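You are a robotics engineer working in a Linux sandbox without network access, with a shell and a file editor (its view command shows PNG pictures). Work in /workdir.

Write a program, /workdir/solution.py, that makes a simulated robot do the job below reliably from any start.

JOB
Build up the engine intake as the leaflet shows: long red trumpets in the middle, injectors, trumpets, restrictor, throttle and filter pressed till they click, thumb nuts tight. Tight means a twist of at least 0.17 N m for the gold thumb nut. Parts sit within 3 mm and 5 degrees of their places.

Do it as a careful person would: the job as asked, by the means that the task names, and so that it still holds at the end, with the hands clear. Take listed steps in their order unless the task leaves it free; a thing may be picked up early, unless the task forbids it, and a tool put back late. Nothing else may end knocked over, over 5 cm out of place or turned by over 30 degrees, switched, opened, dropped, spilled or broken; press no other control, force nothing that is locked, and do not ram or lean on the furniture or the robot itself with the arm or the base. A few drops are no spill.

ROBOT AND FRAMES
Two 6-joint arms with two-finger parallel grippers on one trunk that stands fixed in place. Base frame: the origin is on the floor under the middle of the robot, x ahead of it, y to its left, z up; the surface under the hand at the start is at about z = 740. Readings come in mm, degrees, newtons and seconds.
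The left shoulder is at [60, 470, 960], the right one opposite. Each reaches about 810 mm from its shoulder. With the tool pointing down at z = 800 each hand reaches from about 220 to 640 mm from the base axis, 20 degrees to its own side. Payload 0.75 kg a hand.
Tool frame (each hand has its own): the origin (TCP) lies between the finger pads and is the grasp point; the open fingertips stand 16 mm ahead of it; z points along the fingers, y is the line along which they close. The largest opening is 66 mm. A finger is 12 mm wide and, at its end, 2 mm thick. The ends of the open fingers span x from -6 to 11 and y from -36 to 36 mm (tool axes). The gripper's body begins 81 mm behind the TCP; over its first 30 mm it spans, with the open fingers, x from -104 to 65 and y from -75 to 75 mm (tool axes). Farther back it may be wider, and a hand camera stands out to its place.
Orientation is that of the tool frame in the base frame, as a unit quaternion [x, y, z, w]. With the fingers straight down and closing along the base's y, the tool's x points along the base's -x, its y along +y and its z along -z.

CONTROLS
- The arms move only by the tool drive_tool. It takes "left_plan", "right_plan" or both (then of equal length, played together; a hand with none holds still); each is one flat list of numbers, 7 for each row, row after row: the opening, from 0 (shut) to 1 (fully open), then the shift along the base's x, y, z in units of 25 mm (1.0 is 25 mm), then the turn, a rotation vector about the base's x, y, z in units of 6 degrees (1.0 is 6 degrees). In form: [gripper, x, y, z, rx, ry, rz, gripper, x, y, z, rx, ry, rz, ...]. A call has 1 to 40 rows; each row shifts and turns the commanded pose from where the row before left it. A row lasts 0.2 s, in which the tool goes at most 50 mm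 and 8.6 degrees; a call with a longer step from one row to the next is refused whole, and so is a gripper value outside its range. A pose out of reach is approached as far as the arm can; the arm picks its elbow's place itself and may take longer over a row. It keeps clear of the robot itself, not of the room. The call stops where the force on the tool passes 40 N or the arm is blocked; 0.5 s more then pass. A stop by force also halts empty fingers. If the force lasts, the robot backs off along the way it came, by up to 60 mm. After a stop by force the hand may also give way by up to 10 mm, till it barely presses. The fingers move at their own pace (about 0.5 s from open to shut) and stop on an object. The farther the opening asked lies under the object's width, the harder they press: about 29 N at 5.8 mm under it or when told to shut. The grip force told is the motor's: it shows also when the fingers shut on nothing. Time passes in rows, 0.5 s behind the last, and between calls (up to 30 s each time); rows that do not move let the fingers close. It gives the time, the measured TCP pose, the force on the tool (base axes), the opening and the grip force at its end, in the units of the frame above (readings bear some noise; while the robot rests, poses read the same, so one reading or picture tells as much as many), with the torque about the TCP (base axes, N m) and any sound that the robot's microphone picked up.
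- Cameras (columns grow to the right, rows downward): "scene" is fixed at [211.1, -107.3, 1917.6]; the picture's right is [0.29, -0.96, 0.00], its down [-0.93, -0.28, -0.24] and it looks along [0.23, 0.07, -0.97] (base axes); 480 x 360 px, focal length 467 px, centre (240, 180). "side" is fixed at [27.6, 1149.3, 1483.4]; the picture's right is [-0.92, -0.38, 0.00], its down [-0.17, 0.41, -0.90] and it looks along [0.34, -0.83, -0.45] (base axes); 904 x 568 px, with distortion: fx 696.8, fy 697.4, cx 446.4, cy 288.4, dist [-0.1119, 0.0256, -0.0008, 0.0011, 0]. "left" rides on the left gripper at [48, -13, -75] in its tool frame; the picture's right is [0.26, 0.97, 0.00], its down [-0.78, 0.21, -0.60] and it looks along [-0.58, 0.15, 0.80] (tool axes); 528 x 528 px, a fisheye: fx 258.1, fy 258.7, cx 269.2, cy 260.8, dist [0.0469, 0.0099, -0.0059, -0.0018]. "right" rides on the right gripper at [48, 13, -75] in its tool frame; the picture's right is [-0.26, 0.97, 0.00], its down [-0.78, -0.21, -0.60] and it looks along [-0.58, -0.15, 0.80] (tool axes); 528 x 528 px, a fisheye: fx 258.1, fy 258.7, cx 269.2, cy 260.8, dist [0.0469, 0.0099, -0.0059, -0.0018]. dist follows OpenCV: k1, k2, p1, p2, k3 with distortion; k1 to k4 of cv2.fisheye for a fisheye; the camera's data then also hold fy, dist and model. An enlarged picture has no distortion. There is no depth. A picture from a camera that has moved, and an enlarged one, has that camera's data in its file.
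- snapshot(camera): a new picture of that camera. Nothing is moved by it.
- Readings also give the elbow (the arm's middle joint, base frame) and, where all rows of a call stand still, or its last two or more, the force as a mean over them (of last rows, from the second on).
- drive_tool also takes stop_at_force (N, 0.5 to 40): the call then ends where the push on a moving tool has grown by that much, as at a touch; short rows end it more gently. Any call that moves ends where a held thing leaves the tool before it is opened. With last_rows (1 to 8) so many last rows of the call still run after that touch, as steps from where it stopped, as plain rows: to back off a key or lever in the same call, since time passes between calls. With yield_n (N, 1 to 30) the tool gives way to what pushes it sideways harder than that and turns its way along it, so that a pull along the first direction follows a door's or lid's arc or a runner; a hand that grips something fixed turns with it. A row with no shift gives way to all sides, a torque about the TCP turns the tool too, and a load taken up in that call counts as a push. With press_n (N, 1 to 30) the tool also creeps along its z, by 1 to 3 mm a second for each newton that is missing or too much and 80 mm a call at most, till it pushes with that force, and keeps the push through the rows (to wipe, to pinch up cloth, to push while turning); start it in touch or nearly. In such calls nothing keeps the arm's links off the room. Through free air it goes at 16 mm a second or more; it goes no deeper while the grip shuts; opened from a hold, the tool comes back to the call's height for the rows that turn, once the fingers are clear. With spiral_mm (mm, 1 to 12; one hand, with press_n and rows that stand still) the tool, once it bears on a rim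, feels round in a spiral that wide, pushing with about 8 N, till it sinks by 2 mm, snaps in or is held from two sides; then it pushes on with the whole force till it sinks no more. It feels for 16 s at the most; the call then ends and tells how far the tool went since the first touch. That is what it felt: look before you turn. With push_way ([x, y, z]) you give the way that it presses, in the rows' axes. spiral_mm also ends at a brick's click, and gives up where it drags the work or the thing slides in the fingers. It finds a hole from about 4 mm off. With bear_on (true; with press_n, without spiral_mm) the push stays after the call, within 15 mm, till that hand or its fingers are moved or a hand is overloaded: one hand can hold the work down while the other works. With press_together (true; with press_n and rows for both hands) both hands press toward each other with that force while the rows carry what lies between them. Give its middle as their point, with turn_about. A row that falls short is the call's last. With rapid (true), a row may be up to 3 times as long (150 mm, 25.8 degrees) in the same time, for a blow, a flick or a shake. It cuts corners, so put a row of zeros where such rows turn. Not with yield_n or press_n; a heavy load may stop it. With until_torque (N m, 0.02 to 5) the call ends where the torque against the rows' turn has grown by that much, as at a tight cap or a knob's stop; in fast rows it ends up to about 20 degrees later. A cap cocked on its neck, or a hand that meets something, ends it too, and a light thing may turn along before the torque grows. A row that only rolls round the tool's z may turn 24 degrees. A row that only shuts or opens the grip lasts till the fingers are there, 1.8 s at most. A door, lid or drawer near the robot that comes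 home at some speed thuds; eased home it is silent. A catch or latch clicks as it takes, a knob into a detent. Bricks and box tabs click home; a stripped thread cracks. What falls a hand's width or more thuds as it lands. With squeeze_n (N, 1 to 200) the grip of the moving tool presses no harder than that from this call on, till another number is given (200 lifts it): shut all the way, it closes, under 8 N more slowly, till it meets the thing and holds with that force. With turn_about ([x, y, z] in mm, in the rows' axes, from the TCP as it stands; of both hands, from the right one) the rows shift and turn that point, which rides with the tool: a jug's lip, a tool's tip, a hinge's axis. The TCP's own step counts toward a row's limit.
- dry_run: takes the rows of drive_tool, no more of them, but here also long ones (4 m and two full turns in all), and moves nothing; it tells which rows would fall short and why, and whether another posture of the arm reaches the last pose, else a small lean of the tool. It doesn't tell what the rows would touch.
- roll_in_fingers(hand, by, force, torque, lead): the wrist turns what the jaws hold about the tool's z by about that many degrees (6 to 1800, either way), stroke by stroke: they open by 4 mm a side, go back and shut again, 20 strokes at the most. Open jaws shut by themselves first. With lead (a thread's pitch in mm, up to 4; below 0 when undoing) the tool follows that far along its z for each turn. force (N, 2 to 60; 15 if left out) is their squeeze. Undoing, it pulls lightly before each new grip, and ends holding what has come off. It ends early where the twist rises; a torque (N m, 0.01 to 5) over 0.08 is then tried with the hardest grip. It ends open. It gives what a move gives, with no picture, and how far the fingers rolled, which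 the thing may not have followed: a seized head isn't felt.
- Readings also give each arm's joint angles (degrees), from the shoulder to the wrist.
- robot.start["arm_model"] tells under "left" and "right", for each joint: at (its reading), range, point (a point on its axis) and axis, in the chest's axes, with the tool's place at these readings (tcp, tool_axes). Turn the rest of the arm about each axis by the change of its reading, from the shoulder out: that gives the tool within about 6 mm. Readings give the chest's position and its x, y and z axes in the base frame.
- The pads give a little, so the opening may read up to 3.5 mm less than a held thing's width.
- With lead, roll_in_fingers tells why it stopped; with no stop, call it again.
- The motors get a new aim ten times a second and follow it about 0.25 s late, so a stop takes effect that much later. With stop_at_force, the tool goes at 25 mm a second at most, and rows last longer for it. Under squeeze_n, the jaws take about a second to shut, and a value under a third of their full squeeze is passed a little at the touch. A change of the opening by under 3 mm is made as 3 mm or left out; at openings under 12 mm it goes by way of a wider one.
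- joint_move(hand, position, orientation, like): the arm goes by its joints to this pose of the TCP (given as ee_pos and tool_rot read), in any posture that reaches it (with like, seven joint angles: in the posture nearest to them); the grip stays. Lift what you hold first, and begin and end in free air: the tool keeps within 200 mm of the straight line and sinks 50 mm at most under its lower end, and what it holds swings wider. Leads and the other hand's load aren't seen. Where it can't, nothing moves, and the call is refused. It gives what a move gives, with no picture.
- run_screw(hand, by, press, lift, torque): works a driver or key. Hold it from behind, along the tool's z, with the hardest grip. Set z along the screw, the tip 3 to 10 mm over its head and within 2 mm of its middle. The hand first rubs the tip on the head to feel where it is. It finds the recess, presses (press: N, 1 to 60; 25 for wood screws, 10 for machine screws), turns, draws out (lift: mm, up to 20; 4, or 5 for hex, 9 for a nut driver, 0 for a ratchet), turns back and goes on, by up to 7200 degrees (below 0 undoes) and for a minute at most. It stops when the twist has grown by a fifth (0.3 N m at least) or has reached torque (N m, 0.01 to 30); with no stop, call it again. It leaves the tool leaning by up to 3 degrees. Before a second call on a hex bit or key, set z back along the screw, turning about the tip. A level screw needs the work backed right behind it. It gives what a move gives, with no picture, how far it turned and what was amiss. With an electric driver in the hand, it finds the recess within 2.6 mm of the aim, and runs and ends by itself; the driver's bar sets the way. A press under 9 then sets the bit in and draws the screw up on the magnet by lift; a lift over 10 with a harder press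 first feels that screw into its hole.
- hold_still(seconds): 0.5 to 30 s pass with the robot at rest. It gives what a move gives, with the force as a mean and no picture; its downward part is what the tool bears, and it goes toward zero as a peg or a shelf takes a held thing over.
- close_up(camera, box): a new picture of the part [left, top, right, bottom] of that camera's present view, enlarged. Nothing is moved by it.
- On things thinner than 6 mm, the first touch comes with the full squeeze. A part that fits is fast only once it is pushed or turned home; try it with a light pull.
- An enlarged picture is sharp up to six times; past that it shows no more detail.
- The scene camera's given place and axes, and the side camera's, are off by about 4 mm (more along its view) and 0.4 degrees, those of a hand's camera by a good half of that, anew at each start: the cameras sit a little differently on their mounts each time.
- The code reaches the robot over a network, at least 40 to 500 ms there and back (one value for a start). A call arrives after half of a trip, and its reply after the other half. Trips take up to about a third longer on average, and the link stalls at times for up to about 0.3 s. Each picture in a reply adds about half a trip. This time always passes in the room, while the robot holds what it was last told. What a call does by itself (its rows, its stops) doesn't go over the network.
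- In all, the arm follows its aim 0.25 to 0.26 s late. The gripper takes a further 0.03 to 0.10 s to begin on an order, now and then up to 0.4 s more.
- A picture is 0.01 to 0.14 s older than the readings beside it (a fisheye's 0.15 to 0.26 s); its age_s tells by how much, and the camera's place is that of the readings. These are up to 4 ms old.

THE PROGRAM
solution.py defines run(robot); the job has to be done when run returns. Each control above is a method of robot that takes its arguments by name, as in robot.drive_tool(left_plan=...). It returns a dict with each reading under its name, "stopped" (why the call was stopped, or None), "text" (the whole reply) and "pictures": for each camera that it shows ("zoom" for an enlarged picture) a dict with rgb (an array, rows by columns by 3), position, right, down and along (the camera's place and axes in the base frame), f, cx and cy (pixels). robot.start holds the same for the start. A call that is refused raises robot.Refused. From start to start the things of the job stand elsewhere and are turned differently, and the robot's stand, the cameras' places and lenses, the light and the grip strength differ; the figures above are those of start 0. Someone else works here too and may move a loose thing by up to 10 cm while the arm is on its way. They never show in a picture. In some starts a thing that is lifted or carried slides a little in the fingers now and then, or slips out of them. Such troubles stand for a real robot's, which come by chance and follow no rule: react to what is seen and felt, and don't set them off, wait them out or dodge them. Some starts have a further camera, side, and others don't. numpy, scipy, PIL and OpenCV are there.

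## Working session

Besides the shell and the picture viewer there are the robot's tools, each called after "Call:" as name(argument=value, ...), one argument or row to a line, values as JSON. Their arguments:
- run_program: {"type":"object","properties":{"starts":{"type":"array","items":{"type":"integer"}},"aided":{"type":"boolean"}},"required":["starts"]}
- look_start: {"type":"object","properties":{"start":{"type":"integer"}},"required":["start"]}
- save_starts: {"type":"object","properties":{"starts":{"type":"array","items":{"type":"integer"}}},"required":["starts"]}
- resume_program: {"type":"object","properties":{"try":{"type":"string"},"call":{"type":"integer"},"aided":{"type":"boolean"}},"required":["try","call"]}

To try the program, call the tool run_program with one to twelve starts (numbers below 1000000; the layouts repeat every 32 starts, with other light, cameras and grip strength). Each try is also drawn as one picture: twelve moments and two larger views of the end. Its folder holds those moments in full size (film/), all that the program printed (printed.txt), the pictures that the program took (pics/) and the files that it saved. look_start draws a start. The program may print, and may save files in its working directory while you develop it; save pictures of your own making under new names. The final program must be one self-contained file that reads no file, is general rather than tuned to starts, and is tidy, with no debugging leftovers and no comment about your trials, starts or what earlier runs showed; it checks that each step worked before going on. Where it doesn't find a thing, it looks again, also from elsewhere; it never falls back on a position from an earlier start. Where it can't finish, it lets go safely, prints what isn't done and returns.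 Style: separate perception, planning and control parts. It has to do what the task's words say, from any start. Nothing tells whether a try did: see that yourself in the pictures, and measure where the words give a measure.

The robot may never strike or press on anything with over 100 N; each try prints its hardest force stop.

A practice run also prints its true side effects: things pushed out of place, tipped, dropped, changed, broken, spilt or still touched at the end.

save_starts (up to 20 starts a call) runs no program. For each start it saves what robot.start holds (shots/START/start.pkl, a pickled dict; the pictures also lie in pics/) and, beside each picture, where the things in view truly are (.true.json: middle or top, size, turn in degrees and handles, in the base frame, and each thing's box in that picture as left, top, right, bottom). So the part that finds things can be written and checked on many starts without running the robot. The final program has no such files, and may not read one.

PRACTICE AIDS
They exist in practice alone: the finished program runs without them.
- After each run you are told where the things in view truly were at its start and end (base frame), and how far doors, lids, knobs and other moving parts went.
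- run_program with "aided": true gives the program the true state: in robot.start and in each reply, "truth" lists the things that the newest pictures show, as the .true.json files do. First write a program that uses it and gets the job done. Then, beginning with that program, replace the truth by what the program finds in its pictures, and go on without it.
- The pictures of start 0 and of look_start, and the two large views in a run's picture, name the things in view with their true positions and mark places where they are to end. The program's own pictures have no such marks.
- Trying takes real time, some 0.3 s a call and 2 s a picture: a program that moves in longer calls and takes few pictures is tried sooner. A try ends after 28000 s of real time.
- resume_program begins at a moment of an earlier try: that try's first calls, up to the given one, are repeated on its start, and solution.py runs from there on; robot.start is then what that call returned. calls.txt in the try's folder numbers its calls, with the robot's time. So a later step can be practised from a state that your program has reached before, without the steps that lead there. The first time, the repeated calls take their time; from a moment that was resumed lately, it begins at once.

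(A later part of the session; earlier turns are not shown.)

```bash
cd /workdir && cat src/a_head.py src/b_solids.py src/c_things.py src/cc_robot.py
```

```text
"""Builds up the engine intake on its jig with two soft arms.

The file has five parts: geometry, the shapes of the things, perception, planning and
control; the job itself comes last. Lengths are in mm and angles in radians unless a name
says otherwise. A pose is a 4 x 4 matrix.
"""
import itertools

import cv2
import numpy as np
from scipy.spatial import ConvexHull
from scipy.spatial.transform import Rotation


class Mishap(Exception):
    """Something that went wrong and may come right with a new look and a new try."""


class Trouble(Exception):
    """Something that keeps the job from going on."""


# ======================================================================================
# Geometry
# ======================================================================================
DEG = np.pi / 180
UP = np.array([0.0, 0.0, 1.0])


def rot_y(a):
    c, s = np.cos(a), np.sin(a)
    return np.array([[c, 0, s], [0, 1, 0], [-s, 0, c]])


def rot_z(a):
    c, s = np.cos(a), np.sin(a)
    return np.array([[c, -s, 0], [s, c, 0], [0, 0, 1]])


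def rot_of(vector):
    return cv2.Rodrigues(np.asarray(vector, float))[0]


def rotvec(R):
    return Rotation.from_matrix(R).as_rotvec()


def pose(R=np.eye(3), p=(0, 0, 0)):
    T = np.eye(4)
    T[:3, :3], T[:3, 3] = R, p
    return T


def upright(x, y, z, yaw=0.0):
    return pose(rot_z(yaw), (x, y, z))


def inv(T):
    return pose(T[:3, :3].T, -T[:3, :3].T @ T[:3, 3])


def apply(T, points):
    return np.asarray(points, float) @ T[:3, :3].T + T[:3, 3]


def shifted(T, by):
    return pose(T[:3, :3], T[:3, 3] + by)


def nudge(twist):
    """The pose of a small shift (first three numbers) and turn (last three)."""
    return pose(rot_of(twist[3:]), twist[:3])


def twist_of(T):
    return np.r_[T[:3, 3], rotvec(T[:3, :3])]


def yaw_of(T):
    return np.arctan2(T[1, 0] - T[0, 1], T[0, 0] + T[1, 1])


def tilt_of(T):
    return np.arccos(np.clip(T[2, 2], -1, 1))


def wrap(angle, period=2 * np.pi):
    return (angle + period / 2) % period - period / 2


def length(v):
    return np.linalg.norm(v, axis=-1)


def spread(shift, turn_deg):
    """Six standard deviations from those of a shift (mm) and of a turn (degrees)."""
    return np.r_[np.broadcast_to(shift, 3), np.broadcast_to(turn_deg, 3) * DEG]




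def between(A, B, step, turn_step=7.5 * DEG):
    """Evenly spaced poses on the straight way from A to B, without A."""
    shift, turn = B[:3, 3] - A[:3, 3], rotvec(B[:3, :3] @ A[:3, :3].T)
    count = int(max(length(shift) / step, length(turn) / turn_step)) + 1
    return [pose(rot_of(turn * t) @ A[:3, :3], A[:3, 3] + shift * t) for t in np.arange(1, count + 1) / count]
# ======================================================================================
# Shapes
# ======================================================================================
def line_samples(a, b, step):
    a, b = np.asarray(a, float), np.asarray(b, float)
    n = max(1, int(length(b - a) / step))
    t = (np.arange(n) + 0.5) / n
    return a + t[:, None] * (b - a), np.tile((b - a) / length(b - a), (n, 1))


def ring_samples(x, y, z, radius, step):
    n = max(12, int(2 * np.pi * radius / step))
    a = np.arange(n) * 2 * np.pi / n
    return (np.c_[x + radius * np.cos(a), y + radius * np.sin(a), np.full(n, z)],
            np.c_[-np.sin(a), np.cos(a), np.zeros(n)])


class Round:
    """A turned solid. Its outer wall and its bore are lists of (radius, height) going up;
    rings are its circular edges that show well."""

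    def __init__(self, wall, bore=None, rings=(), at=(0, 0), outline=True):
        self.wall = np.array(wall, float)
        self.bore = None if bore is None else np.array(bore, float)
        self.rings, self.at, self.outline = rings, np.array(at, float), outline
        reach = self.wall[:, 0].max()
        self.low = np.r_[self.at - reach, self.wall[0, 1]]
        self.high = np.r_[self.at + reach, self.wall[-1, 1]]

    def distance(self, P):
        """Roughly how far points lie outside the solid (negative inside)."""
        r, z = length(P[..., :2] - self.at), P[..., 2]
        side = r - np.interp(z, self.wall[:, 1], self.wall[:, 0])
        if self.bore is not None:
            side = np.maximum(side, np.interp(z, self.bore[:, 1], self.bore[:, 0]) - r)
        return box_distance(side, np.maximum(self.low[2] - z, z - self.high[2]))

    def edges(self, eye, step):
        found = [ring_samples(*self.at, z, r, step) for r, z in self.rings]
        away = eye[:2] - self.at
        for (r0, z0), (r1, z1) in zip(self.wall, self.wall[1:]) if self.outline else ():
            if z1 - z0 < 2:
                continue
            graze = (r0 + (r1 - r0) * (eye[2] - z0) / (z1 - z0)) / max(length(away), 1e-6)
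            for sign in (-1, 1) if abs(graze) < 0.95 else ():
                a = np.arctan2(away[1], away[0]) + sign * np.arccos(graze)
                out = np.array([np.cos(a), np.sin(a)])
                found.append(line_samples([*(self.at + r0 * out), z0], [*(self.at + r1 * out), z1], step))
        return found


class Knurl(Round):
    """A round solid with a hole and a fluted rim; the flutes show only in a fine picture."""

    def __init__(self, radius, depth, flutes, hole, z0, z1):
        super().__init__(cylinder(radius, z0, z1), cylinder(hole, z0, z1), [(hole, z1)], outline=False)
        self.radius, self.depth, self.flutes = radius, depth, flutes

    def distance(self, P):
        return super().distance(P) + self.depth * (length(P[..., :2]) > self.radius / 2)

    def edges(self, eye, step):
        depth, count = (self.depth, 7 * self.flutes) if step < 1.4 else (0.0, int(2 * np.pi * self.radius / step))
        a = np.linspace(0, 2 * np.pi, count, endpoint=False)
        rim = lambda a: (self.radius + depth * np.cos(self.flutes * a))[:, None] * np.c_[np.cos(a), np.sin(a)]
        along = np.c_[rim(a + 1e-3) - rim(a), np.zeros(len(a))]
        return super().edges(eye, step) + [(np.c_[rim(a), np.full(len(a), z)], along / length(along)[:, None])
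                                           for z in self.wall[:, 1]]


class Slab:
    """A prism over a convex outline (counter-clockwise), with round holes (x, y, radius).
    levels are the heights at which the outline shows as an edge."""

    def __init__(self, outline, z0, z1, holes=(), levels=None, sparse=1.0):
        self.outline, self.holes, self.sparse = np.array(outline, float), holes, sparse
        self.levels = (z1,) if levels is None else levels
        along = np.roll(self.outline, -1, 0) - self.outline
        self.normals = np.c_[along[:, 1], -along[:, 0]] / length(along)[:, None]
        self.offsets = (self.normals * self.outline).sum(1)
        self.low, self.high = np.r_[self.outline.min(0), z0], np.r_[self.outline.max(0), z1]

    def distance(self, P):
        side = (P[..., :2] @ self.normals.T - self.offsets).max(-1)
        for x, y, r in self.holes:
            side = np.maximum(side, r - length(P[..., :2] - (x, y)))
        return box_distance(side, np.maximum(self.low[2] - P[..., 2], P[..., 2] - self.high[2]))

    def edges(self, eye, step):
        found = [ring_samples(x, y, self.high[2], r, step) for x, y, r in self.holes]
        for z in self.levels:
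            for a, b in zip(self.outline, np.roll(self.outline, -1, 0)):
                found.append(line_samples([*a, z], [*b, z], step * self.sparse))
        return found


class Hull:
    """The convex hull of corners; lines are the pairs of corners that show as edges."""

    def __init__(self, corners, lines=(), sparse=1.0):
        self.corners, self.lines, self.sparse = np.array(corners, float), lines, sparse
        self.planes = np.unique(ConvexHull(self.corners).equations.round(6), axis=0)
        self.low, self.high = self.corners.min(0), self.corners.max(0)

    def distance(self, P):
        return (P @ self.planes[:, :3].T + self.planes[:, 3]).max(-1)

    def edges(self, eye, step):
        return [line_samples(self.corners[a], self.corners[b], step * self.sparse) for a, b in self.lines]


class Laid:
    """A solid at a pose of its own within a thing."""

    def __init__(self, solid, T):
        self.solid, self.T = solid, T
        corners = apply(T, [solid.low, solid.high])
        self.low, self.high = corners.min(0), corners.max(0)

    def distance(self, P):
        return self.solid.distance(apply(inv(self.T), P))

    def edges(self, eye, step):
        return [(apply(self.T, points), tangents @ self.T[:3, :3].T)
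                for points, tangents in self.solid.edges(apply(inv(self.T), eye), step)]


def box_distance(a, b):
    return np.hypot(np.maximum(a, 0), np.maximum(b, 0)) + np.minimum(np.maximum(a, b), 0)


def rectangle(x0, x1, y0, y1):
    return [(x0, y0), (x1, y0), (x1, y1), (x0, y1)]


def clipped(half_x, half_y, cut_x, cut_y):
    """A rectangle about the origin with its corners cut off."""
    half = [(half_x, cut_y - half_y), (half_x, half_y - cut_y), (half_x - cut_x, half_y), (cut_x - half_x, half_y)]
    return half + [(-x, -y) for x, y in half]


def cylinder(radius, z0, z1):
    return [(radius, z0), (radius, z1)]


class Body:
    """Solids at a pose."""

    def __init__(self, solids, T):
        self.solids, self.T = solids, T

    def distance(self, points, within):
        """How far points lie outside the body; `within` for all that lie farther."""
        P = apply(inv(self.T), points)
        least = np.full(P.shape[:-1], float(within))
        for solid in self.solids:
            near = ((P > solid.low - within) & (P < solid.high + within)).all(-1)
            if near.any():
                least[near] = np.minimum(least[near], solid.distance(P[near]))
        return least




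class Kind:
    """What is known about a sort of thing. Its frame lies in the middle of its foot, turned as it
    is on the finished intake. period is the turn after which it looks the same (0 if round);
    face is the height of the edges that show best from above; paint, if it has a colour, is the
    range of its hue (degrees) and its least saturation."""

    def __init__(self, name, solids, count, face, paint=None, period=0.0):
        self.name, self.solids, self.count = name, solids, count
        self.face, self.paint, self.period = face, paint, period
        self.low = np.min([s.low for s in solids], 0)
        self.high = np.max([s.high for s in solids], 0)
        self.height = self.high[2]


def board(half_width, run, rise):
    corners = [(x, y, z) for x, z in ((0, 2), (run, rise), (run, 0)) for y in (-half_width, half_width)]
    return Hull(corners, [(0, 1), (0, 2), (1, 3), (2, 3)], sparse=2)


def trumpet(height):
    wall = [(18.3, 0), (18.3, 7.5), (21, 7.5), (21, 10.5), (19, 12.5), (19, height - 14), (21.5, height - 6),
            (26, height - 2), (26, height)]
    bore = [(16, 0), (16, height - 14), (19.5, height - 4), (23.5, height)]
    return [Round(wall, bore, [(26, height - 0.5), (21, 7.5)])]


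TABLE_Z = 740.0
CYLINDERS_Y = (-105, -35, 35, 105)
STUDS_Y = (-70, 70)
FRONT_X = -78.0
PLATE_Z, BOSS_Z, DECK_Z, FRONT_TIP_Z, REAR_TIP_Z = 13.9, 25.9, 55.9, 90.3, 130.3
RACK_SLOTS_Y, RACK_FLOOR_Z = (-82.5, -27.5, 27.5, 82.5), 6.5
THROTTLE_SHAFT = pose(rot_of((np.pi / 2, 0, 0)), (0, 0, 19.4))

JIG = Kind("jig", [
    Slab(rectangle(-114, 50, -150, 150), 0, 7.4, levels=(), sparse=2),
    Slab(rectangle(-112.8, -99.2, -30, 30), 7, 8.2),
    Slab(rectangle(-94, 26, -128, 128), 7.4, PLATE_Z, sparse=2),
    Slab(clipped(44, 148, 5.3, 17.8), 47, DECK_Z, holes=[(0, y, 19) for y in CYLINDERS_Y], sparse=2),
    *[Round(cylinder(23, PLATE_Z, 47), cylinder(19, PLATE_Z, 47), at=(0, y), outline=False) for y in CYLINDERS_Y],
    *[Round([(11, PLATE_Z), (11, BOSS_Z - 1), (10, BOSS_Z)], [(5.3, PLATE_Z), (5.3, BOSS_Z - 0.8), (6, BOSS_Z)],
            [(11, PLATE_Z), (5.3, BOSS_Z - 0.8)], at=(FRONT_X, y)) for y in CYLINDERS_Y],
    *[Round(cylinder(2.85, PLATE_Z, FRONT_TIP_Z), at=(FRONT_X, y)) for y in STUDS_Y],
    *[Round(cylinder(2.85, DECK_Z, REAR_TIP_Z), at=(0, y)) for y in STUDS_Y],
], 1, DECK_Z, period=2 * np.pi)
LEAFLET = Kind("leaflet", [board(210, 149, 259)], 1, 2, period=2 * np.pi)
RACK = Kind("rack", [Slab(rectangle(-20, 20, -105, 105), 0, 17, sparse=1.5)], 1, 17, (20, 50, 0.3), np.pi)
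INJECTOR = Kind("injector", [
    Round([(4.2, 0), (4.9, 0.9), (4.9, 11), (7.7, 11), (7.7, 23), (8, 23), (8, 40), (5.6, 44.5), (4.9, 44.5), (4.9, 51.3), (3.4, 52.8)],
          rings=[(4.9, 0.9), (7.7, 11), (8, 23), (4.9, 51.3), (3.4, 52.8)]),
    Slab(rectangle(-15.4, -6, -6, 6), 29.4, 38, levels=(29.4,)),
    Laid(Slab(rectangle(30.3, 36.7, -4.3, 4.3), 0, 15.4), pose(rot_y(-np.pi / 2))),
], 4, 52.8, (105, 160, 0.5), 2 * np.pi)
PILLAR = Kind("pillar", [
    Round(cylinder(9, 0, 46), [(3.25, 0), (3.25, 45), (4.2, 46)], [(9, 45.3), (3.25, 45), (4.2, 46), (9, 0.7)]),
], 2, 45.3)
RAIL = Kind("fuel rail", [
    Slab(rectangle(-11, 11, -122, 122), 0, 18, holes=[(0, y, 3.5) for y in STUDS_Y], levels=(0, 18)),
    Slab(rectangle(-7, 7, -138, 138), 2, 16, levels=()),
], 1, 18, (250, 300, 0.35), np.pi)
NUT = Kind("thumb nut", [Knurl(11, 0.45, 18, 3.3, 3, 13), Round(cylinder(7, 0, 3), outline=False)], 4, 13, (34, 64, 0.5))
SHORT = Kind("short trumpet", trumpet(36), 2, 36, (195, 240, 0.45))
LONG = Kind("long trumpet", trumpet(50), 2, 50, (-16, 12, 0.6))
COVER = Kind("plenum cover", [
    Slab(clipped(41, 145, 5.2, 17.4), 0, 62, holes=[(0, y, 3.7) for y in STUDS_Y], sparse=2),
    Round([(23.1, 62), (23.1, 75), (21.9, 76)], [(18.2, 62), (18.2, 75), (19.2, 76)], [(23.1, 75), (21.9, 76), (18.2, 75), (23.1, 63)]),
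], 1, 62, period=np.pi)
RESTRICTOR = Kind("restrictor", [
    Round([(17.9, 0), (17.9, 9), (21.8, 9), (21.8, 13.8), (18.2, 15.5), (13.1, 35), (13.1, 41), (21.9, 47), (21.9, 59)],
          [(14, 0), (10, 40), (18, 50), (18, 58), (19.4, 59)], [(21.9, 59), (19.4, 59), (21.9, 47), (21.8, 9.5)]),
], 1, 59, (12, 34, 0.7))
THROTTLE = Kind("throttle", [
    Round([(17.9, 0), (17.9, 9), (22.9, 9), (22.9, 28.5), (22, 29.4), (17.9, 29.4), (17.9, 38.3), (17.2, 39)],
          cylinder(14.9, 0, 39), [(17.9, 38.3), (14.9, 38.4), (22.9, 28.5), (22.9, 9.8)]),
    Laid(Round(cylinder(8, 23, 27.1), rings=[(8, 23), (8, 27.1)]), THROTTLE_SHAFT),
    Laid(Round(cylinder(2.4, -25, 23), rings=[(2.4, -25)]), THROTTLE_SHAFT),
], 1, 39, period=2 * np.pi)
FILTER = Kind("air filter", [
    Round([(28, 0), (28, 12), (27, 12), (22.7, 52), (24, 52), (24, 60), (12, 63)], rings=[(28, 0.5), (28, 12), (24, 60)]),
], 1, 60)


class Thing(Body):
    """A thing in the room. Once it is set on the jig it has a seat, and `move` is the transfer that
    brought it there."""

    def __init__(self, kind, T):
        super().__init__(kind.solids, T)
        self.kind = kind
        self.seat, self.move, self.clicked = None, None, False


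class Seat:
    """Where a part belongs on the jig. It first meets what takes it `depth` above that, and comes to
    `rest` above it till it is pressed or screwed home. host is the kind that takes it, if not the jig."""

    def __init__(self, kind, x, y, z, depth, rest=0.0, host=None):
        self.kind, self.T, self.depth, self.rest, self.host = kind, pose(p=(x, y, z)), depth, rest, host


LEAFLET_STEPS = (
    ("injectors", [Seat(INJECTOR, FRONT_X, y, 15.5, 10.5, 1.5) for y in CYLINDERS_Y]),
    ("rail pillars", [Seat(PILLAR, FRONT_X, y, PLATE_Z, FRONT_TIP_Z - PLATE_Z) for y in STUDS_Y]),
    ("fuel rail", [Seat(RAIL, FRONT_X, 0, 60, FRONT_TIP_Z - 60)]),
    ("nuts on the rail", [Seat(NUT, FRONT_X, y, 78, FRONT_TIP_Z - 78, 6.3) for y in STUDS_Y]),
    ("trumpets", [Seat(LONG if abs(y) < 70 else SHORT, 0, y, 48, 8, 1.5) for y in CYLINDERS_Y]),
    ("plenum cover", [Seat(COVER, 0, 0, DECK_Z, REAR_TIP_Z - DECK_Z)]),
    ("nuts on the cover", [Seat(NUT, 0, y, 118, REAR_TIP_Z - 118, 6.3) for y in STUDS_Y]),
    ("restrictor", [Seat(RESTRICTOR, 0, 0, 123, 9, 1.5, COVER)]),
    ("throttle", [Seat(THROTTLE, 0, 0, 173, 9, 1.5, RESTRICTOR)]),
    ("air filter", [Seat(FILTER, 0, 0, 203, 9, 1.5, THROTTLE)]),
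)




# ======================================================================================
# The robot's build
# ======================================================================================
UPPER_ARM, ELBOW_OFFSET, FOREARM, WRIST_TO_TCP = 305.94, 11.31 * DEG, 300.0, 199.7
FULL_OPENING = 66.0
PINCH = np.array([2.0, 0.0, 10.0])   # the point between the fingertips that holds a thing
TIP = np.array([5.0, 0.0, 16.0])     # the point between the fingertips that presses on a thing


def tool_pose(q):
    """The tool's pose, seen from the shoulder, at the six joint angles."""
    waist = rot_z(q[0])
    forearm = waist @ rot_y(q[1] + q[2])
    R = forearm @ rot_z(q[3]) @ rot_y(q[4]) @ rot_z(q[5])
    return pose(R, (waist @ rot_y(q[1] + ELBOW_OFFSET))[:, 2] * UPPER_ARM + forearm[:, 2] * FOREARM + R[:, 2] * WRIST_TO_TCP)


def joint_angles(T):
    """The joint angles for a tool pose seen from the shoulder; the arm is straight if that is too far."""
    wrist = T[:3, 3] - T[:3, 2] * WRIST_TO_TCP
    bend = np.arccos(np.clip((wrist @ wrist - UPPER_ARM ** 2 - FOREARM ** 2) / (2 * UPPER_ARM * FOREARM), -1, 1))
    waist = np.arctan2(wrist[1], wrist[0])
    pitch = np.arctan2(np.hypot(*wrist[:2]), wrist[2]) - np.arctan2(FOREARM * np.sin(bend), UPPER_ARM + FOREARM * np.cos(bend))
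    M = (rot_z(waist) @ rot_y(pitch + bend)).T @ T[:3, :3]
    return np.array([waist, pitch - ELBOW_OFFSET, bend + ELBOW_OFFSET, np.arctan2(M[1, 2], M[0, 2]),
                     np.arccos(np.clip(M[2, 2], -1, 1)), np.arctan2(M[2, 1], -M[2, 0])])


def hand_pose(point, heading, lean, spot=PINCH):
    """The pose of a tool that has its spot at a point and its jaws level, and leans by `lean` from
    straight down so that the fingers point toward `heading`."""
    R = rot_z(heading) @ rot_y(np.pi - lean)
    return pose(R, point - R @ spot)


def heading_of(T):
    return np.arctan2(-T[0, 1], T[1, 1])


def lean_of(T):
    return np.arctan2(-T[2, 0], -T[2, 2])


def finger_section(back):
    """A finger's extent in x, and in y from its pad, `back` mm behind its tip."""
    return (np.interp(back, (0, 68, 88), (-3.5, -29, -21)), np.interp(back, (0, 68, 88), (7.5, 27, 21)),
            0.1 * back, min(2 + 0.5 * back, 28))


def fingers(T, opening):
    """The two fingers of a tool at T as a body."""
    corners = np.array([(x, y + opening / 2, 16.0 - back) for back in (0, 52, 68, 88)
                        for x in finger_section(back)[:2] for y in finger_section(back)[2:]])
    return Body([Hull(corners), Hull(corners * (1, -1, 1))], T)


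def hand_balls(opening, camera):
    """Balls (x, y, z, radius) in the tool frame that cover the hand."""
    balls = []
    for back in (1, 3, 5.5, 8.5, 12, 16, 21, 27, 34, 42, 52, 64, 78):
        x0, x1, y0, y1 = finger_section(back)
        r = (y1 - y0) / 2
        for x in np.linspace(x0 + 0.8 * r, x1 - 0.8 * r, 5):
            balls += [(x, side * (opening / 2 + y0 + r), 16 - back, r) for side in (-1, 1)]
    balls += [(x, y, -87, 16) for x in (-8, 8) for y in np.linspace(-64, 64, 11)]
    balls += [(x, 0, z, 30) for x, z in ((-12, -115), (-5, -145), (0, -175), (0, -205))]
    balls += [(x, y, z, 17) for x, z in ((-50, -122), (-72, -120), (-95, -110), (-98, -122)) for y in (-9, 9)]
    return np.array(balls + [(*(camera + (4.6, 0, -6.4)), 14), (32, camera[1], -85, 8)])
```

```bash
cd /workdir && cat src/g_arm.py
```

```text
# ======================================================================================
# Control: one arm
# ======================================================================================
ROW_SHIFT, ROW_TURN = 42.0, 7.5 * DEG
FAST_TURN = 1.5 * DEG   # a joint that ends a move with a longer row may coast on
PIXELS_PER_MM = 4.5
DITHER = np.array([0, 0, 0, 0, 0, 1.5]) * DEG
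STIFFNESS = np.array([68, 265, 240, 58, 100, 18]) * 1000.0   # N mm per radian


class Calibration:
    """Where an arm's tool and camera truly are at a reading. The numbers are the offsets of the six
    joints, the shift of the shoulder and the twist of the camera on its mount."""

    SIGMA = np.r_[np.full(6, 2.5 * DEG), 8.0, 8.0, 3.0, spread(2.5, 0.3)]
    NOISE = spread(0.35, 0.1)

    def __init__(self, shoulder, mount):
        self.shoulder, self.mount = shoulder, mount
        self.numbers, self.sightings = np.zeros(15), []

    def tool(self, q, numbers=None):
        numbers = self.numbers if numbers is None else numbers
        return shifted(tool_pose(q + numbers[:6]), self.shoulder + numbers[6:9])

    def camera(self, q, numbers=None):
        numbers = self.numbers if numbers is None else numbers
        return self.tool(q, numbers) @ self.mount @ nudge(numbers[9:])

    def joints(self, T):
        return joint_angles(shifted(T, -self.shoulder - self.numbers[6:9])) - self.numbers[:6]

    def learn(self, q, fit, true_pose):
        """Takes in a fit, made about the tool at the reading q, of a thing whose pose is known."""
        pivot = self.tool(q)
        covariance = np.linalg.inv(fit.info + np.diag(spread(30, 15) ** -2)) + np.diag(self.NOISE ** 2)
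        seen = inv(self.camera(q)) @ fit.T @ inv(true_pose) @ pivot
        self.sightings = self.sightings[-39:] + [(q, inv(pivot), seen, np.linalg.inv(np.linalg.cholesky(covariance)))]
        misses = lambda n: np.array([w @ twist_of(back @ self.camera(at, n) @ T) for at, back, T, w in self.sightings])
        for _ in range(2):
            now = misses(self.numbers)
            trust = (1 + (now ** 2).mean(1, keepdims=True) / 6) ** -0.5
            J = np.array([((misses(self.numbers + 1e-3 * s) - now) * trust).ravel() * 1e3 for s in np.diag(self.SIGMA)]).T
            self.numbers = self.numbers - self.SIGMA * np.linalg.solve(
                J.T @ J + np.eye(15), J.T @ (now * trust).ravel() + self.numbers / self.SIGMA)


def jacobian(q, spot=PINCH):
    """How a spot of the tool moves and the tool turns with each joint."""
    T = tool_pose(q)
    moved = [tool_pose(q + 1e-6 * e) for e in np.eye(6)]
    turn = lambda D: np.array([D[2, 1], D[0, 2], D[1, 0]])
    return np.array([np.r_[apply(M, spot) - apply(T, spot), turn(M[:3, :3] @ T[:3, :3].T)] for M in moved]).T * 1e6


def give(q, down):
    """How far the joints give under a force (N) that presses the pinch down."""
    return -down * jacobian(q)[2] / STIFFNESS


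def friction(q, weight):
    """How far the command must lie from the joint angles q for them to stay there with a weight (N) in
    the hand: the middle and the half width of the band in which friction holds them."""
    load, sag = 6.3 * np.sin(q[1] + ELBOW_OFFSET) + 2.4 * np.sin(q[1] + q[2]) + 1.4, give(q, weight)
    middle = -np.array([0, 0.155 * load, 0.37, 0, 0, 0]) * DEG - sag
    return middle, np.array([0.17, 0.1 * load, 0.35, 0.14, 0.15, 0.1]) * DEG + 0.55 * np.abs(sag)


class Arm:
    """Moves one arm along true poses, making up for its offsets and for the friction and the give of
    its joints. `sense` tells for each joint where in its band of friction it is (-1 to 1). In free air
    the command follows from that and from where the arm has got to; while the hand touches something
    it is kept in `command`."""

    def __init__(self, robot, name):
        self.robot, self.name = robot, name
        self.take(robot.start)
        self.shoulder = np.add(robot.start["chest position"], robot.start["arm_model"][name]["point"][1]).round()
        self.mount = inv(self.read_pose) @ View.of(robot.start["pictures"][name]).T
        self.calibration = Calibration(self.shoulder, self.mount)
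        self.sense, self.borne, self.command = np.zeros(6), 0.0, None
        self.aim_opening = FULL_OPENING
        self.load, self.in_tool = None, None
        self.sounds = []

    def take(self, reply):
        read = lambda key: np.array(reply[f"{self.name}_{key}"], float)
        self.read_pose = pose(Rotation.from_quat(read("tool_rot")).as_matrix(), read("ee_pos"))
        self.force, self.moment, self.opening = read("force"), read("moment"), float(read("opening"))
        self.reply, self.stopped = reply, reply.get("stopped") or ""

    @property
    def q(self):
        return joint_angles(shifted(self.read_pose, -self.shoulder))

    @property
    def tool(self):
        return self.calibration.tool(self.q)

    def holds(self, kind):
        return abs(self.opening - GRIPS[kind].width + 1) < 0.22 * GRIPS[kind].width + 1

    def play(self, rows, **options):
        """Drives the rows; tells whether they all ran."""
        for first in range(0, len(rows), 40):
            plan = [float(number) for row in rows[first:first + 40] for number in row]
            self.take(self.robot.drive_tool(**{f"{self.name}_plan": plan}, **options))
            self.sounds.append(str(self.reply.get("heard")))
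            if self.stopped:
                self.command = self.q if "now the measured one" in self.stopped else None
                break
        if self.load and not self.holds(self.load.kind):
            raise Mishap(f"the {self.load.kind.name} has left the fingers")
        return not self.stopped

    def still(self, count=1):
        return [[self.aim_opening / FULL_OPENING, 0, 0, 0, 0, 0, 0]] * count

    def holding_command(self, q):
        middle, band = friction(q, self.borne)
        return q + middle + band * self.sense

    def present_command(self):
        return self.holding_command(self.q) if self.command is None else self.command

    def send(self, start, commands, touching=False, rest=0, **options):
        """Takes the command through these joint angles, one to a row. The wrist follows small turns only
        along with larger ones, so the hand rolls a little to and fro in rows that hardly turn it."""
        path, rows = [start], []
        for k, q in enumerate(commands):
            turning = np.abs(q - path[-1]).max() > 3 * DEG
            path.append(q if turning else q + DITHER / 2 * (-1) ** (len(commands) - k))
        poses = [tool_pose(q) for q in [*path, commands[-1] + DITHER, commands[-1]]]
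        for A, B in zip(poses, poses[1:]):
            shift, turn = B[:3, 3] - A[:3, 3], rotvec(B[:3, :3] @ A[:3, :3].T)
            parts = int(max(length(shift) / 49.5, length(turn) / (8.5 * DEG))) + 1
            rows += [[self.aim_opening / FULL_OPENING, *shift / (25 * parts), *turn / (6 * DEG * parts)]] * parts
        self.command = commands[-1] if touching else None
        return self.play(rows + self.still(rest), **options)

    def go(self, joints, down=0.0, **options):
        """Takes the arm through these joint angles, bearing down with a force (N) on what it touches."""
        start, commands, way = self.present_command(), [], [self.q, *joints]
        self.borne = GRIPS[self.load.kind].weight if self.load else 0.0
        for last, q in zip(way, joints):
            self.sense = np.clip(self.sense + (q - last) / (0.03 * DEG), -1, 1)
            commands.append(self.holding_command(q) + give(q, down))
        ran = self.send(start, commands, **options)
        if self.command is None:
            band = friction(self.q, self.borne)[1]
            slid = (np.ptp(way, axis=0) > 1.5 * band) & (np.abs(way[-1] - way[-2]) < FAST_TURN)
            self.sense = np.where(slid, self.sense, np.clip(self.sense + (way[-1] - self.q) / band, -1, 1))
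        return ran

    def follow(self, poses, opening=None, **options):
        """Goes through poses, one to a row."""
        self.aim_opening = self.aim_opening if opening is None else opening
        return self.go([self.calibration.joints(T) for T in poses], **options)

    def slide(self, goal, step=ROW_SHIFT, **options):
        """Goes straight to a pose."""
        return self.follow(between(self.tool, goal, step), **options)

    def rise(self, height):
        return self.slide(shifted(self.tool, height * UP), 12)

    def swing(self, point, lean, heading, **options):
        """Turns the tool about the upright through a point that it pinches."""
        start = heading + wrap(heading_of(self.tool) - heading)
        headings = np.linspace(start, heading, int(abs(heading - start) / (8 * DEG)) + 2)[1:]
        return self.follow([hand_pose(point, h, lean) for h in headings], **options)

    def offset(self, goal):
        """Where the foot of the load is, seen from its goal."""
        return (self.tool @ self.in_tool)[:3, 3] - goal[:3, 3]

    def push(self, force, rows=3):
        """Bears down on what the hand touches with a force (N); with none, the arm relaxes."""
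        q, start = self.q, self.present_command()
        self.sense, self.borne = np.clip(give(q, force) / (0.5 * DEG), -1, 1), 0.0
        goal = self.holding_command(q) + give(q, force)
        return self.send(start, [start + (goal - start) * k / rows for k in range(1, rows + 1)], touching=True, rest=1)

    def shoulder_turn(self, q, drop):
        """The turn of the shoulder alone that lowers the pinch by `drop`."""
        return np.eye(6)[1] * -drop / jacobian(q + self.calibration.numbers[:6])[2, 1]

    def above(self, T, height):
        """The pose from which a dip by `height` leads to T."""
        q = self.calibration.joints(T)
        return self.calibration.tool(q - self.shoulder_turn(q, height))

    def dip(self, drop, **options):
        """Lowers the hand by the shoulder alone, which keeps the friction of the other joints out of its way."""
        turn, rows = self.shoulder_turn(self.q, drop), int(abs(drop) / 3) + 1
        return self.go([self.q + turn * k / rows for k in range(1, rows + 1)], **options)

    def settle(self, goal, across, along, spot=PINCH, turn=1.3 * DEG, tries=7):
        """Corrects the pose until a spot of the tool is within `along` of its goal on the way of a dip, and
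        within `across` beside that way. The tool may turn by about `turn` for it."""
        for _ in range(tries):
            J, tool = jacobian(self.q + self.calibration.numbers[:6], spot), self.tool
            way = J[:3, 1] / J[2, 1]
            scale = np.diag(1 / np.r_[across, across, along, np.full(3, turn)])
            scale[:2, 2] = -way[:2] / across
            gap = scale @ np.r_[apply(goal, spot) - apply(tool, spot), rotvec(goal[:3, :3] @ tool[:3, :3].T)]
            if max(length(gap[:2]), abs(gap[2]), length(gap[3:]) / 1.5) < 1:
                return True
            self.go([self.q + self.correction(scale @ J, gap)])
        return False

    def correction(self, J, gap):
        """The cheapest change of the joints that closes a gap. Each of the big joints brings in an error when it
        moves, above all when it turns back, so it is left alone if its part matters little."""
        options = []
        for big in itertools.product((0, 1), repeat=3):
            free = np.r_[big, 1, 1, 1]
            step = np.linalg.solve((J * free).T @ (J * free) + np.eye(6) / (6 * DEG) ** 2, (J * free).T @ gap)
            errors = free * np.array([0.04, 0.06, 0.06, 0, 0, 0]) * DEG * np.where(step * self.sense < 0, 2, 1)
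            options.append((((J @ step - gap) ** 2).sum() + ((J * errors) ** 2).sum(), step))
        return min(options, key=lambda option: option[0])[1]

    def set_jaws(self, opening):
        self.aim_opening = opening
        self.play(self.still())

    def heard(self, sound):
        return any(sound in heard for heard in self.sounds)

    def look(self, around=None, radius=np.inf):
        """A picture from the hand, enlarged to a ball about a point if that is small, and the reading it belongs to."""
        whole = View.of(self.robot.start["pictures"][self.name])
        whole.T = self.calibration.camera(self.q)
        distance = 1.0 if around is None else length(around - whole.T[:3, 3])
        half = max(whole.focal[0] * radius / distance, 44)
        if half > 170:
            view = View.of(self.robot.snapshot(camera=self.name)["pictures"][self.name])
        else:
            middle = np.clip(whole.project(around), half, whole.size - half)
            box = [float(v) for v in np.r_[middle - half, middle + half]]
            view = View.of(self.robot.close_up(camera=self.name, box=box)["pictures"]["zoom"])
            view = view.shrunk(min(1.0, PIXELS_PER_MM * distance / view.focal[0]))
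        q = joint_angles(shifted(view.T @ inv(self.mount), -self.shoulder))
        view.T = self.calibration.camera(q)
        return view, q
```

```bash
cd /workdir && cat src/i_job.py
```

```text
# ======================================================================================
# The job
# ======================================================================================
# Where a hand looks at the jig from: x and y (toward its own side) from the jig, height, heading
# against the arm's own, and lean.
SIGHTING_STANCES = ((-130, 110, 215, 0, 15), (-170, 20, 200, 45, 30), (-60, 190, 190, -35, 35), (-150, 60, 185, 10, 38),
                    (-110, 150, 240, -40, 5), (-190, 90, 180, 50, 8), (-70, 60, 200, 0, 28))
PUSHES = (8, 14, 20, 25, 29, 32)   # N
TIGHT_TWIST = 0.2                  # N m beyond what a free stroke takes


class Job:
    def __init__(self, robot):
        self.arms = [Arm(robot, name) for name in ("left", "right")]
        self.bench = Bench(robot)
        self.done = []

    # ---- moving about

    def travel(self, arm, goal, opening=None):
        balls = hand_balls(max(arm.opening, opening or 0), arm.mount[:3, 3])
        if arm.load:
            balls = np.vstack([balls, load_balls(arm.load.kind, arm.in_tool)])
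        for _ in range(3):
            corners, poses = plan_route(arm, goal, balls, self.bench.others(arm.load)), []
            for A, B in zip([arm.tool] + corners, corners):
                if length(twist_of(inv(A) @ B) / spread(3, 1)) > 1 or B is goal:
                    poses += sweep(arm, A, B, ROW_SHIFT, ROW_TURN) + [B]
            if arm.follow(poses[:-1], opening):
                return
            arm.rise(20)
        raise Mishap(f"the {arm.name} arm was stopped on its way")

    def park(self, *arms):
        for arm in arms:
            side = np.sign(arm.shoulder[1])
            parked = hand_pose(np.array([230, side * 680, 1080.0]), side * 45 * DEG, 10 * DEG)
            if length(arm.tool[:3, 3] - parked[:3, 3]) > 40:
                self.travel(arm, parked)

    def make_room(self, arm):
        self.park(*[other for other in self.arms if other is not arm])

    def calibrate(self, arm):
        self.make_room(arm)
        side = np.sign(arm.shoulder[1])
        for x, y, z, heading, lean in SIGHTING_STANCES:
            point = apply(self.bench.jig.T, (x, side * y, z))
            T = hand_pose(point, natural_heading(arm, point) + side * heading * DEG, lean * DEG)
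            self.travel(arm, from_polar(arm, polar(arm, T)), FULL_OPENING)
            self.bench.sight_jig(arm, *((8, 3) if len(arm.calibration.sightings) < 2 else (4, 1.5)))
        if len(arm.calibration.sightings) < 4:
            raise Mishap(f"the {arm.name} hand doesn't see the jig")

    # ---- taking and setting down

    def pick(self, move):
        arm, thing, kind = move.arm, move.thing, move.thing.kind
        self.make_room(arm)
        grasp = inv(thing.T) @ move.pick
        self.travel(arm, shifted(move.pick, PICK_LIFT * UP), GRIPS[kind].opening)
        fit = self.bench.inspect(arm, thing, spread((4, 4, 2), (0.3, 0.3, 5 if kind is NUT else 2 if kind.period else 0)))
        if fit.support < SEEN:
            raise Mishap(f"the {kind.name} is not where it was")
        target = upright(*fit.T[:3, 3], yaw_of(fit.T if kind.period else thing.T)) @ grasp
        thing.T = move.origin = upright(*fit.T[:3, 3], yaw_of(fit.T))
        move.pick = target
        arm.slide(shifted(target, 4 * UP), 15)
        arm.settle(target, 1.0, 1.2)
        arm.set_jaws(0)
        if not arm.holds(kind):
            arm.set_jaws(GRIPS[kind].opening)
            raise Mishap(f"the fingers missed the {kind.name}")
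        arm.load, arm.in_tool, thing.move = thing, inv(arm.tool) @ thing.T, move
        arm.rise(PICK_LIFT + 5)
        self.bench.check_load(arm)

    def carrying_pose(self, arm, goal, heading):
        """The tool's pose that puts the load at a goal; a round load may be turned as the heading has it."""
        period = arm.load.kind.period
        turn = wrap(heading - heading_of(goal @ inv(arm.in_tool)))
        turn = np.round(turn / period) * period if period else turn
        return goal @ upright(0, 0, 0, turn) @ inv(arm.in_tool)

    def lower(self, arm, goal, gap):
        """Lets the load down to a gap above its goal, giving way sideways; tells whether it got there."""
        R = arm.tool[:3, :3]
        while True:
            before = arm.offset(goal)
            point = apply(arm.tool, PINCH) - np.r_[np.clip(before[:2], -0.7, 0.7), min(before[2] - gap + 3, 20)]
            arm.slide(pose(R, point - R @ PINCH), 3, touching=True)
            if not gap + 2 < arm.offset(goal)[2] < before[2] - 2.5:
                return arm.offset(goal)[2] <= gap + 2

    def release(self, arm):
        thing = arm.load
        arm.push(0)
        arm.load = None
        arm.set_jaws(GRIPS[thing.kind].opening)
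        arm.rise(PICK_LIFT)

    def put_down(self, arm, goal, heading):
        thing = arm.load
        self.travel(arm, shifted(self.carrying_pose(arm, goal, heading), 22 * UP))
        self.bench.check_load(arm)
        above = shifted(self.carrying_pose(arm, goal, heading), (14 if thing.kind is INJECTOR else 6) * UP)
        arm.slide(above, 8)
        arm.settle(above, 1.0, 2.0)
        self.lower(arm, goal, -1)
        T = arm.tool @ arm.in_tool
        thing.T = upright(*T[:2, 3], goal[2, 3], yaw_of(T))
        self.release(arm)

    # ---- fitting parts

    def hover(self, move, seat):
        """Brings the load to just above what takes it; returns where the seat is seen to be."""
        arm, heading = move.arm, heading_of(move.place)
        goal = self.bench.jig.T @ seat.T
        high = shifted(self.carrying_pose(arm, goal, heading), (seat.depth + 16) * UP)
        if length(arm.offset(goal)[:2]) > 10:
            self.travel(arm, high)
        else:
            arm.slide(high, 8)
        self.bench.check_load(arm)
        self.bench.sight_jig(arm, 2, 0.7)
        goal = self.bench.find_seat(arm, seat)
        low = shifted(self.carrying_pose(arm, goal, heading), (seat.depth + 5) * UP)
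        arm.slide(low, 5)
        arm.settle(low, 0.6, 2.0)
        return goal

    def enter(self, arm, goal, seat):
        """Lets the load into its seat; tells whether it rests there."""
        if not self.lower(arm, goal, seat.depth - 4):
            arm.push(0)
            arm.feel_for_hole()
            arm.push(0)
        if arm.offset(goal)[2] > seat.depth - 2:
            return False
        self.lower(arm, goal, seat.rest)
        arm.push(5)
        self.bench.check_load(arm)
        off = inv(goal) @ arm.load.T
        return off[2, 3] < seat.rest + 3 and length(off[:2, 3]) < 3.5 and tilt_of(off) < 4 * DEG

    def press(self, arm, part, most):
        """Pushes down ever harder till the part clicks, the hand slides or `most` (N) is reached."""
        start = arm.tool[2, 3]
        for force in PUSHES:
            if arm.heard("snap") or force > most or arm.tool[2, 3] < start - 7:
                break
            arm.push(force)
        part.clicked = arm.heard("snap")

    def insert(self, move, seat):
        arm, part = move.arm, move.thing
        for _ in range(4):
            goal = self.hover(move, seat)
            arm.sounds, part.seat = [], seat
            if self.enter(arm, goal, seat) or arm.heard("snap"):
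                break
            arm.push(0)
            arm.rise(seat.depth + 10 - arm.offset(goal)[2])
            part.seat = None
        else:
            raise Mishap(f"the {part.kind.name} doesn't go in")
        if part.kind in PRESSES:
            self.press(arm, part, PRESSES[part.kind][0])
        part.T = shifted(goal, (0 if part.clicked else seat.rest) * UP)
        self.release(arm)

    def press_home(self, arm, part):
        """Presses a part that rests in its seat from above till it clicks."""
        _, height, opening, bearing = PRESSES[part.kind]
        T = hand_pose(apply(part.T, (0, 0, height)), heading_of(part.move.place), lean_of(part.move.place), TIP)
        arm.set_jaws(opening)
        arm.slide(shifted(T, 7 * UP), 8)
        arm.settle(shifted(T, 5 * UP), 0.7, 2.0)
        arm.sounds = []
        arm.slide(shifted(T, -(2 if bearing else 0) * UP), 2, touching=True)
        if bearing != opening:
            arm.set_jaws(bearing)
        self.press(arm, part, PUSHES[-1])
        arm.push(0)
        if bearing != opening:
            arm.set_jaws(opening)
        arm.rise(PICK_LIFT)
        arm.set_jaws(GRIPS[part.kind].opening)
        if not part.clicked:
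            raise Mishap(f"the {part.kind.name} didn't click")

    def stroke(self, arm, nut, lean, first, last):
        """Turns a nut by one stroke; returns the twist that it met at the end, or None if the stroke failed."""
        point = apply(nut.T, (0, 0, 10.5))
        T = hand_pose(point, first, lean)
        if arm.tool[2, 3] > T[2, 3] + 8:
            arm.slide(shifted(T, 3 * UP), 8)
        arm.settle(T, 1.5, 1.2)
        arm.set_jaws(0)
        twist = None
        if arm.holds(NUT):
            ran = arm.swing(point - 0.3 * UP, lean, last, down=4, touching=True, until_torque=0.3)
            if arm.holds(NUT) and (ran or "torque grew" in arm.stopped):
                twist = arm.moment[2] if ran else np.inf
            arm.push(0)
        arm.set_jaws(GRIPS[NUT].opening)
        arm.swing(point + 3 * UP, lean, first)
        return twist

    def screw_down(self, nut):
        arm, lean, first, last = plan_strokes(self.arms, nut.T, self.bench.others(nut))
        self.make_room(arm)
        self.travel(arm, hand_pose(apply(nut.T, (0, 0, 35)), first, lean), GRIPS[NUT].opening)
        free, held_back = [], 0
        for _ in range(int(12 * 2 * np.pi / (first - last))):
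            rise = self.bench.check_seated(arm, nut)
            twist = self.stroke(arm, nut, lean, first, last)
            if twist is None:
                continue
            if rise < 2.5 and twist > TIGHT_TWIST + (np.median(free) if free else 0.1):
                held_back += 1
                if held_back == 2:
                    arm.rise(PICK_LIFT)
                    return
            else:
                held_back = 0
                free += [twist] if np.isfinite(twist) else []
        raise Mishap("a nut didn't get tight")

    # ---- the steps

    def bring(self, seat):
        """Takes a part to its seat, by way of the table if no hand can do that in one go."""
        bench = self.bench
        for _ in range(3):
            if not bench.loose(seat.kind):
                raise Mishap(f"no {seat.kind.name} was found")
            move = Planner(self.arms, bench.things, bench.table).next_move(bench.loose(seat.kind), bench.jig.T @ seat.T, seat.depth + 12)
            if move.arm is None:
                break
            self.pick(move)
            if move.goal[2, 3] > TABLE_Z + 5:
                return self.insert(move, seat)
            self.put_down(move.arm, move.goal, heading_of(move.place))
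        raise Mishap(f"no hand can bring the {seat.kind.name} to its place")

    def fasten(self, part):
        """Makes sure that a part that was set on the jig is there, and presses or screws it home."""
        arm, above = part.move.arm, shifted(part.move.place, PICK_LIFT * UP)
        if length(arm.tool[:3, 3] - above[:3, 3]) > 25:
            self.make_room(arm)
            self.travel(arm, above, GRIPS[part.kind].opening)
        self.bench.check_seated(arm, part)
        if part.kind is NUT:
            self.screw_down(part)
        elif part.kind in PRESSES and not part.clicked:
            self.press_home(arm, part)
            self.bench.check_seated(arm, part)

    def install(self, seat):
        if self.bench.occupant(seat) is None:
            self.bring(seat)
        self.fasten(self.bench.occupant(seat))

    def empty_hands(self):
        """Puts back what the hands still hold, and takes them out of the way."""
        for arm in self.arms:
            thing = arm.load
            if thing and thing.seat is None and arm.holds(thing.kind):
                self.put_down(arm, thing.move.origin, heading_of(thing.move.pick))
            elif thing:
                arm.load = None
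                if thing.seat:
                    thing.T = shifted(self.bench.jig.T @ thing.seat.T, thing.seat.rest * UP)
                arm.push(0)
                arm.set_jaws(GRIPS[thing.kind].opening)
                arm.rise(PICK_LIFT)
        self.park(*self.arms)

    def look_round(self):
        self.empty_hands()
        self.bench.survey()

    def persist(self, step, *arguments):
        """Does a step; after a mishap it looks round and tries again."""
        for attempt in range(6):
            try:
                if attempt:
                    self.look_round()
                return step(*arguments)
            except Mishap as mishap:
                reason = str(mishap)
        raise Trouble(reason)

    def in_order(self, seats):
        """The seats of a step, those first that lie farthest from the parts, so that no part is carried past its like."""
        middle = np.mean([thing.T[1, 3] for thing in self.bench.loose(seats[0].kind)] or [0])
        return sorted(seats, key=lambda seat: -abs((self.bench.jig.T @ seat.T)[1, 3] - middle))

    def prepare(self):
        self.persist(self.look_round)
        for arm in self.arms:
            self.persist(self.calibrate, arm)

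    def do_step(self, name, seats):
        for seat in self.in_order(seats):
            self.persist(self.install, seat)
        self.done.append(name)


def run(robot):
    job = Job(robot)
    try:
        job.prepare()
        for name, seats in LEAFLET_STEPS:
            job.do_step(name, seats)
    except (Trouble, robot.Refused) as trouble:
        print(f"Stopped, as {trouble}. Not done:", ", ".join(name for name, _ in LEAFLET_STEPS if name not in job.done))
    try:
        job.empty_hands()
    except (Mishap, robot.Refused) as trouble:
        print(f"The hands are not clear, as {trouble}.")
```

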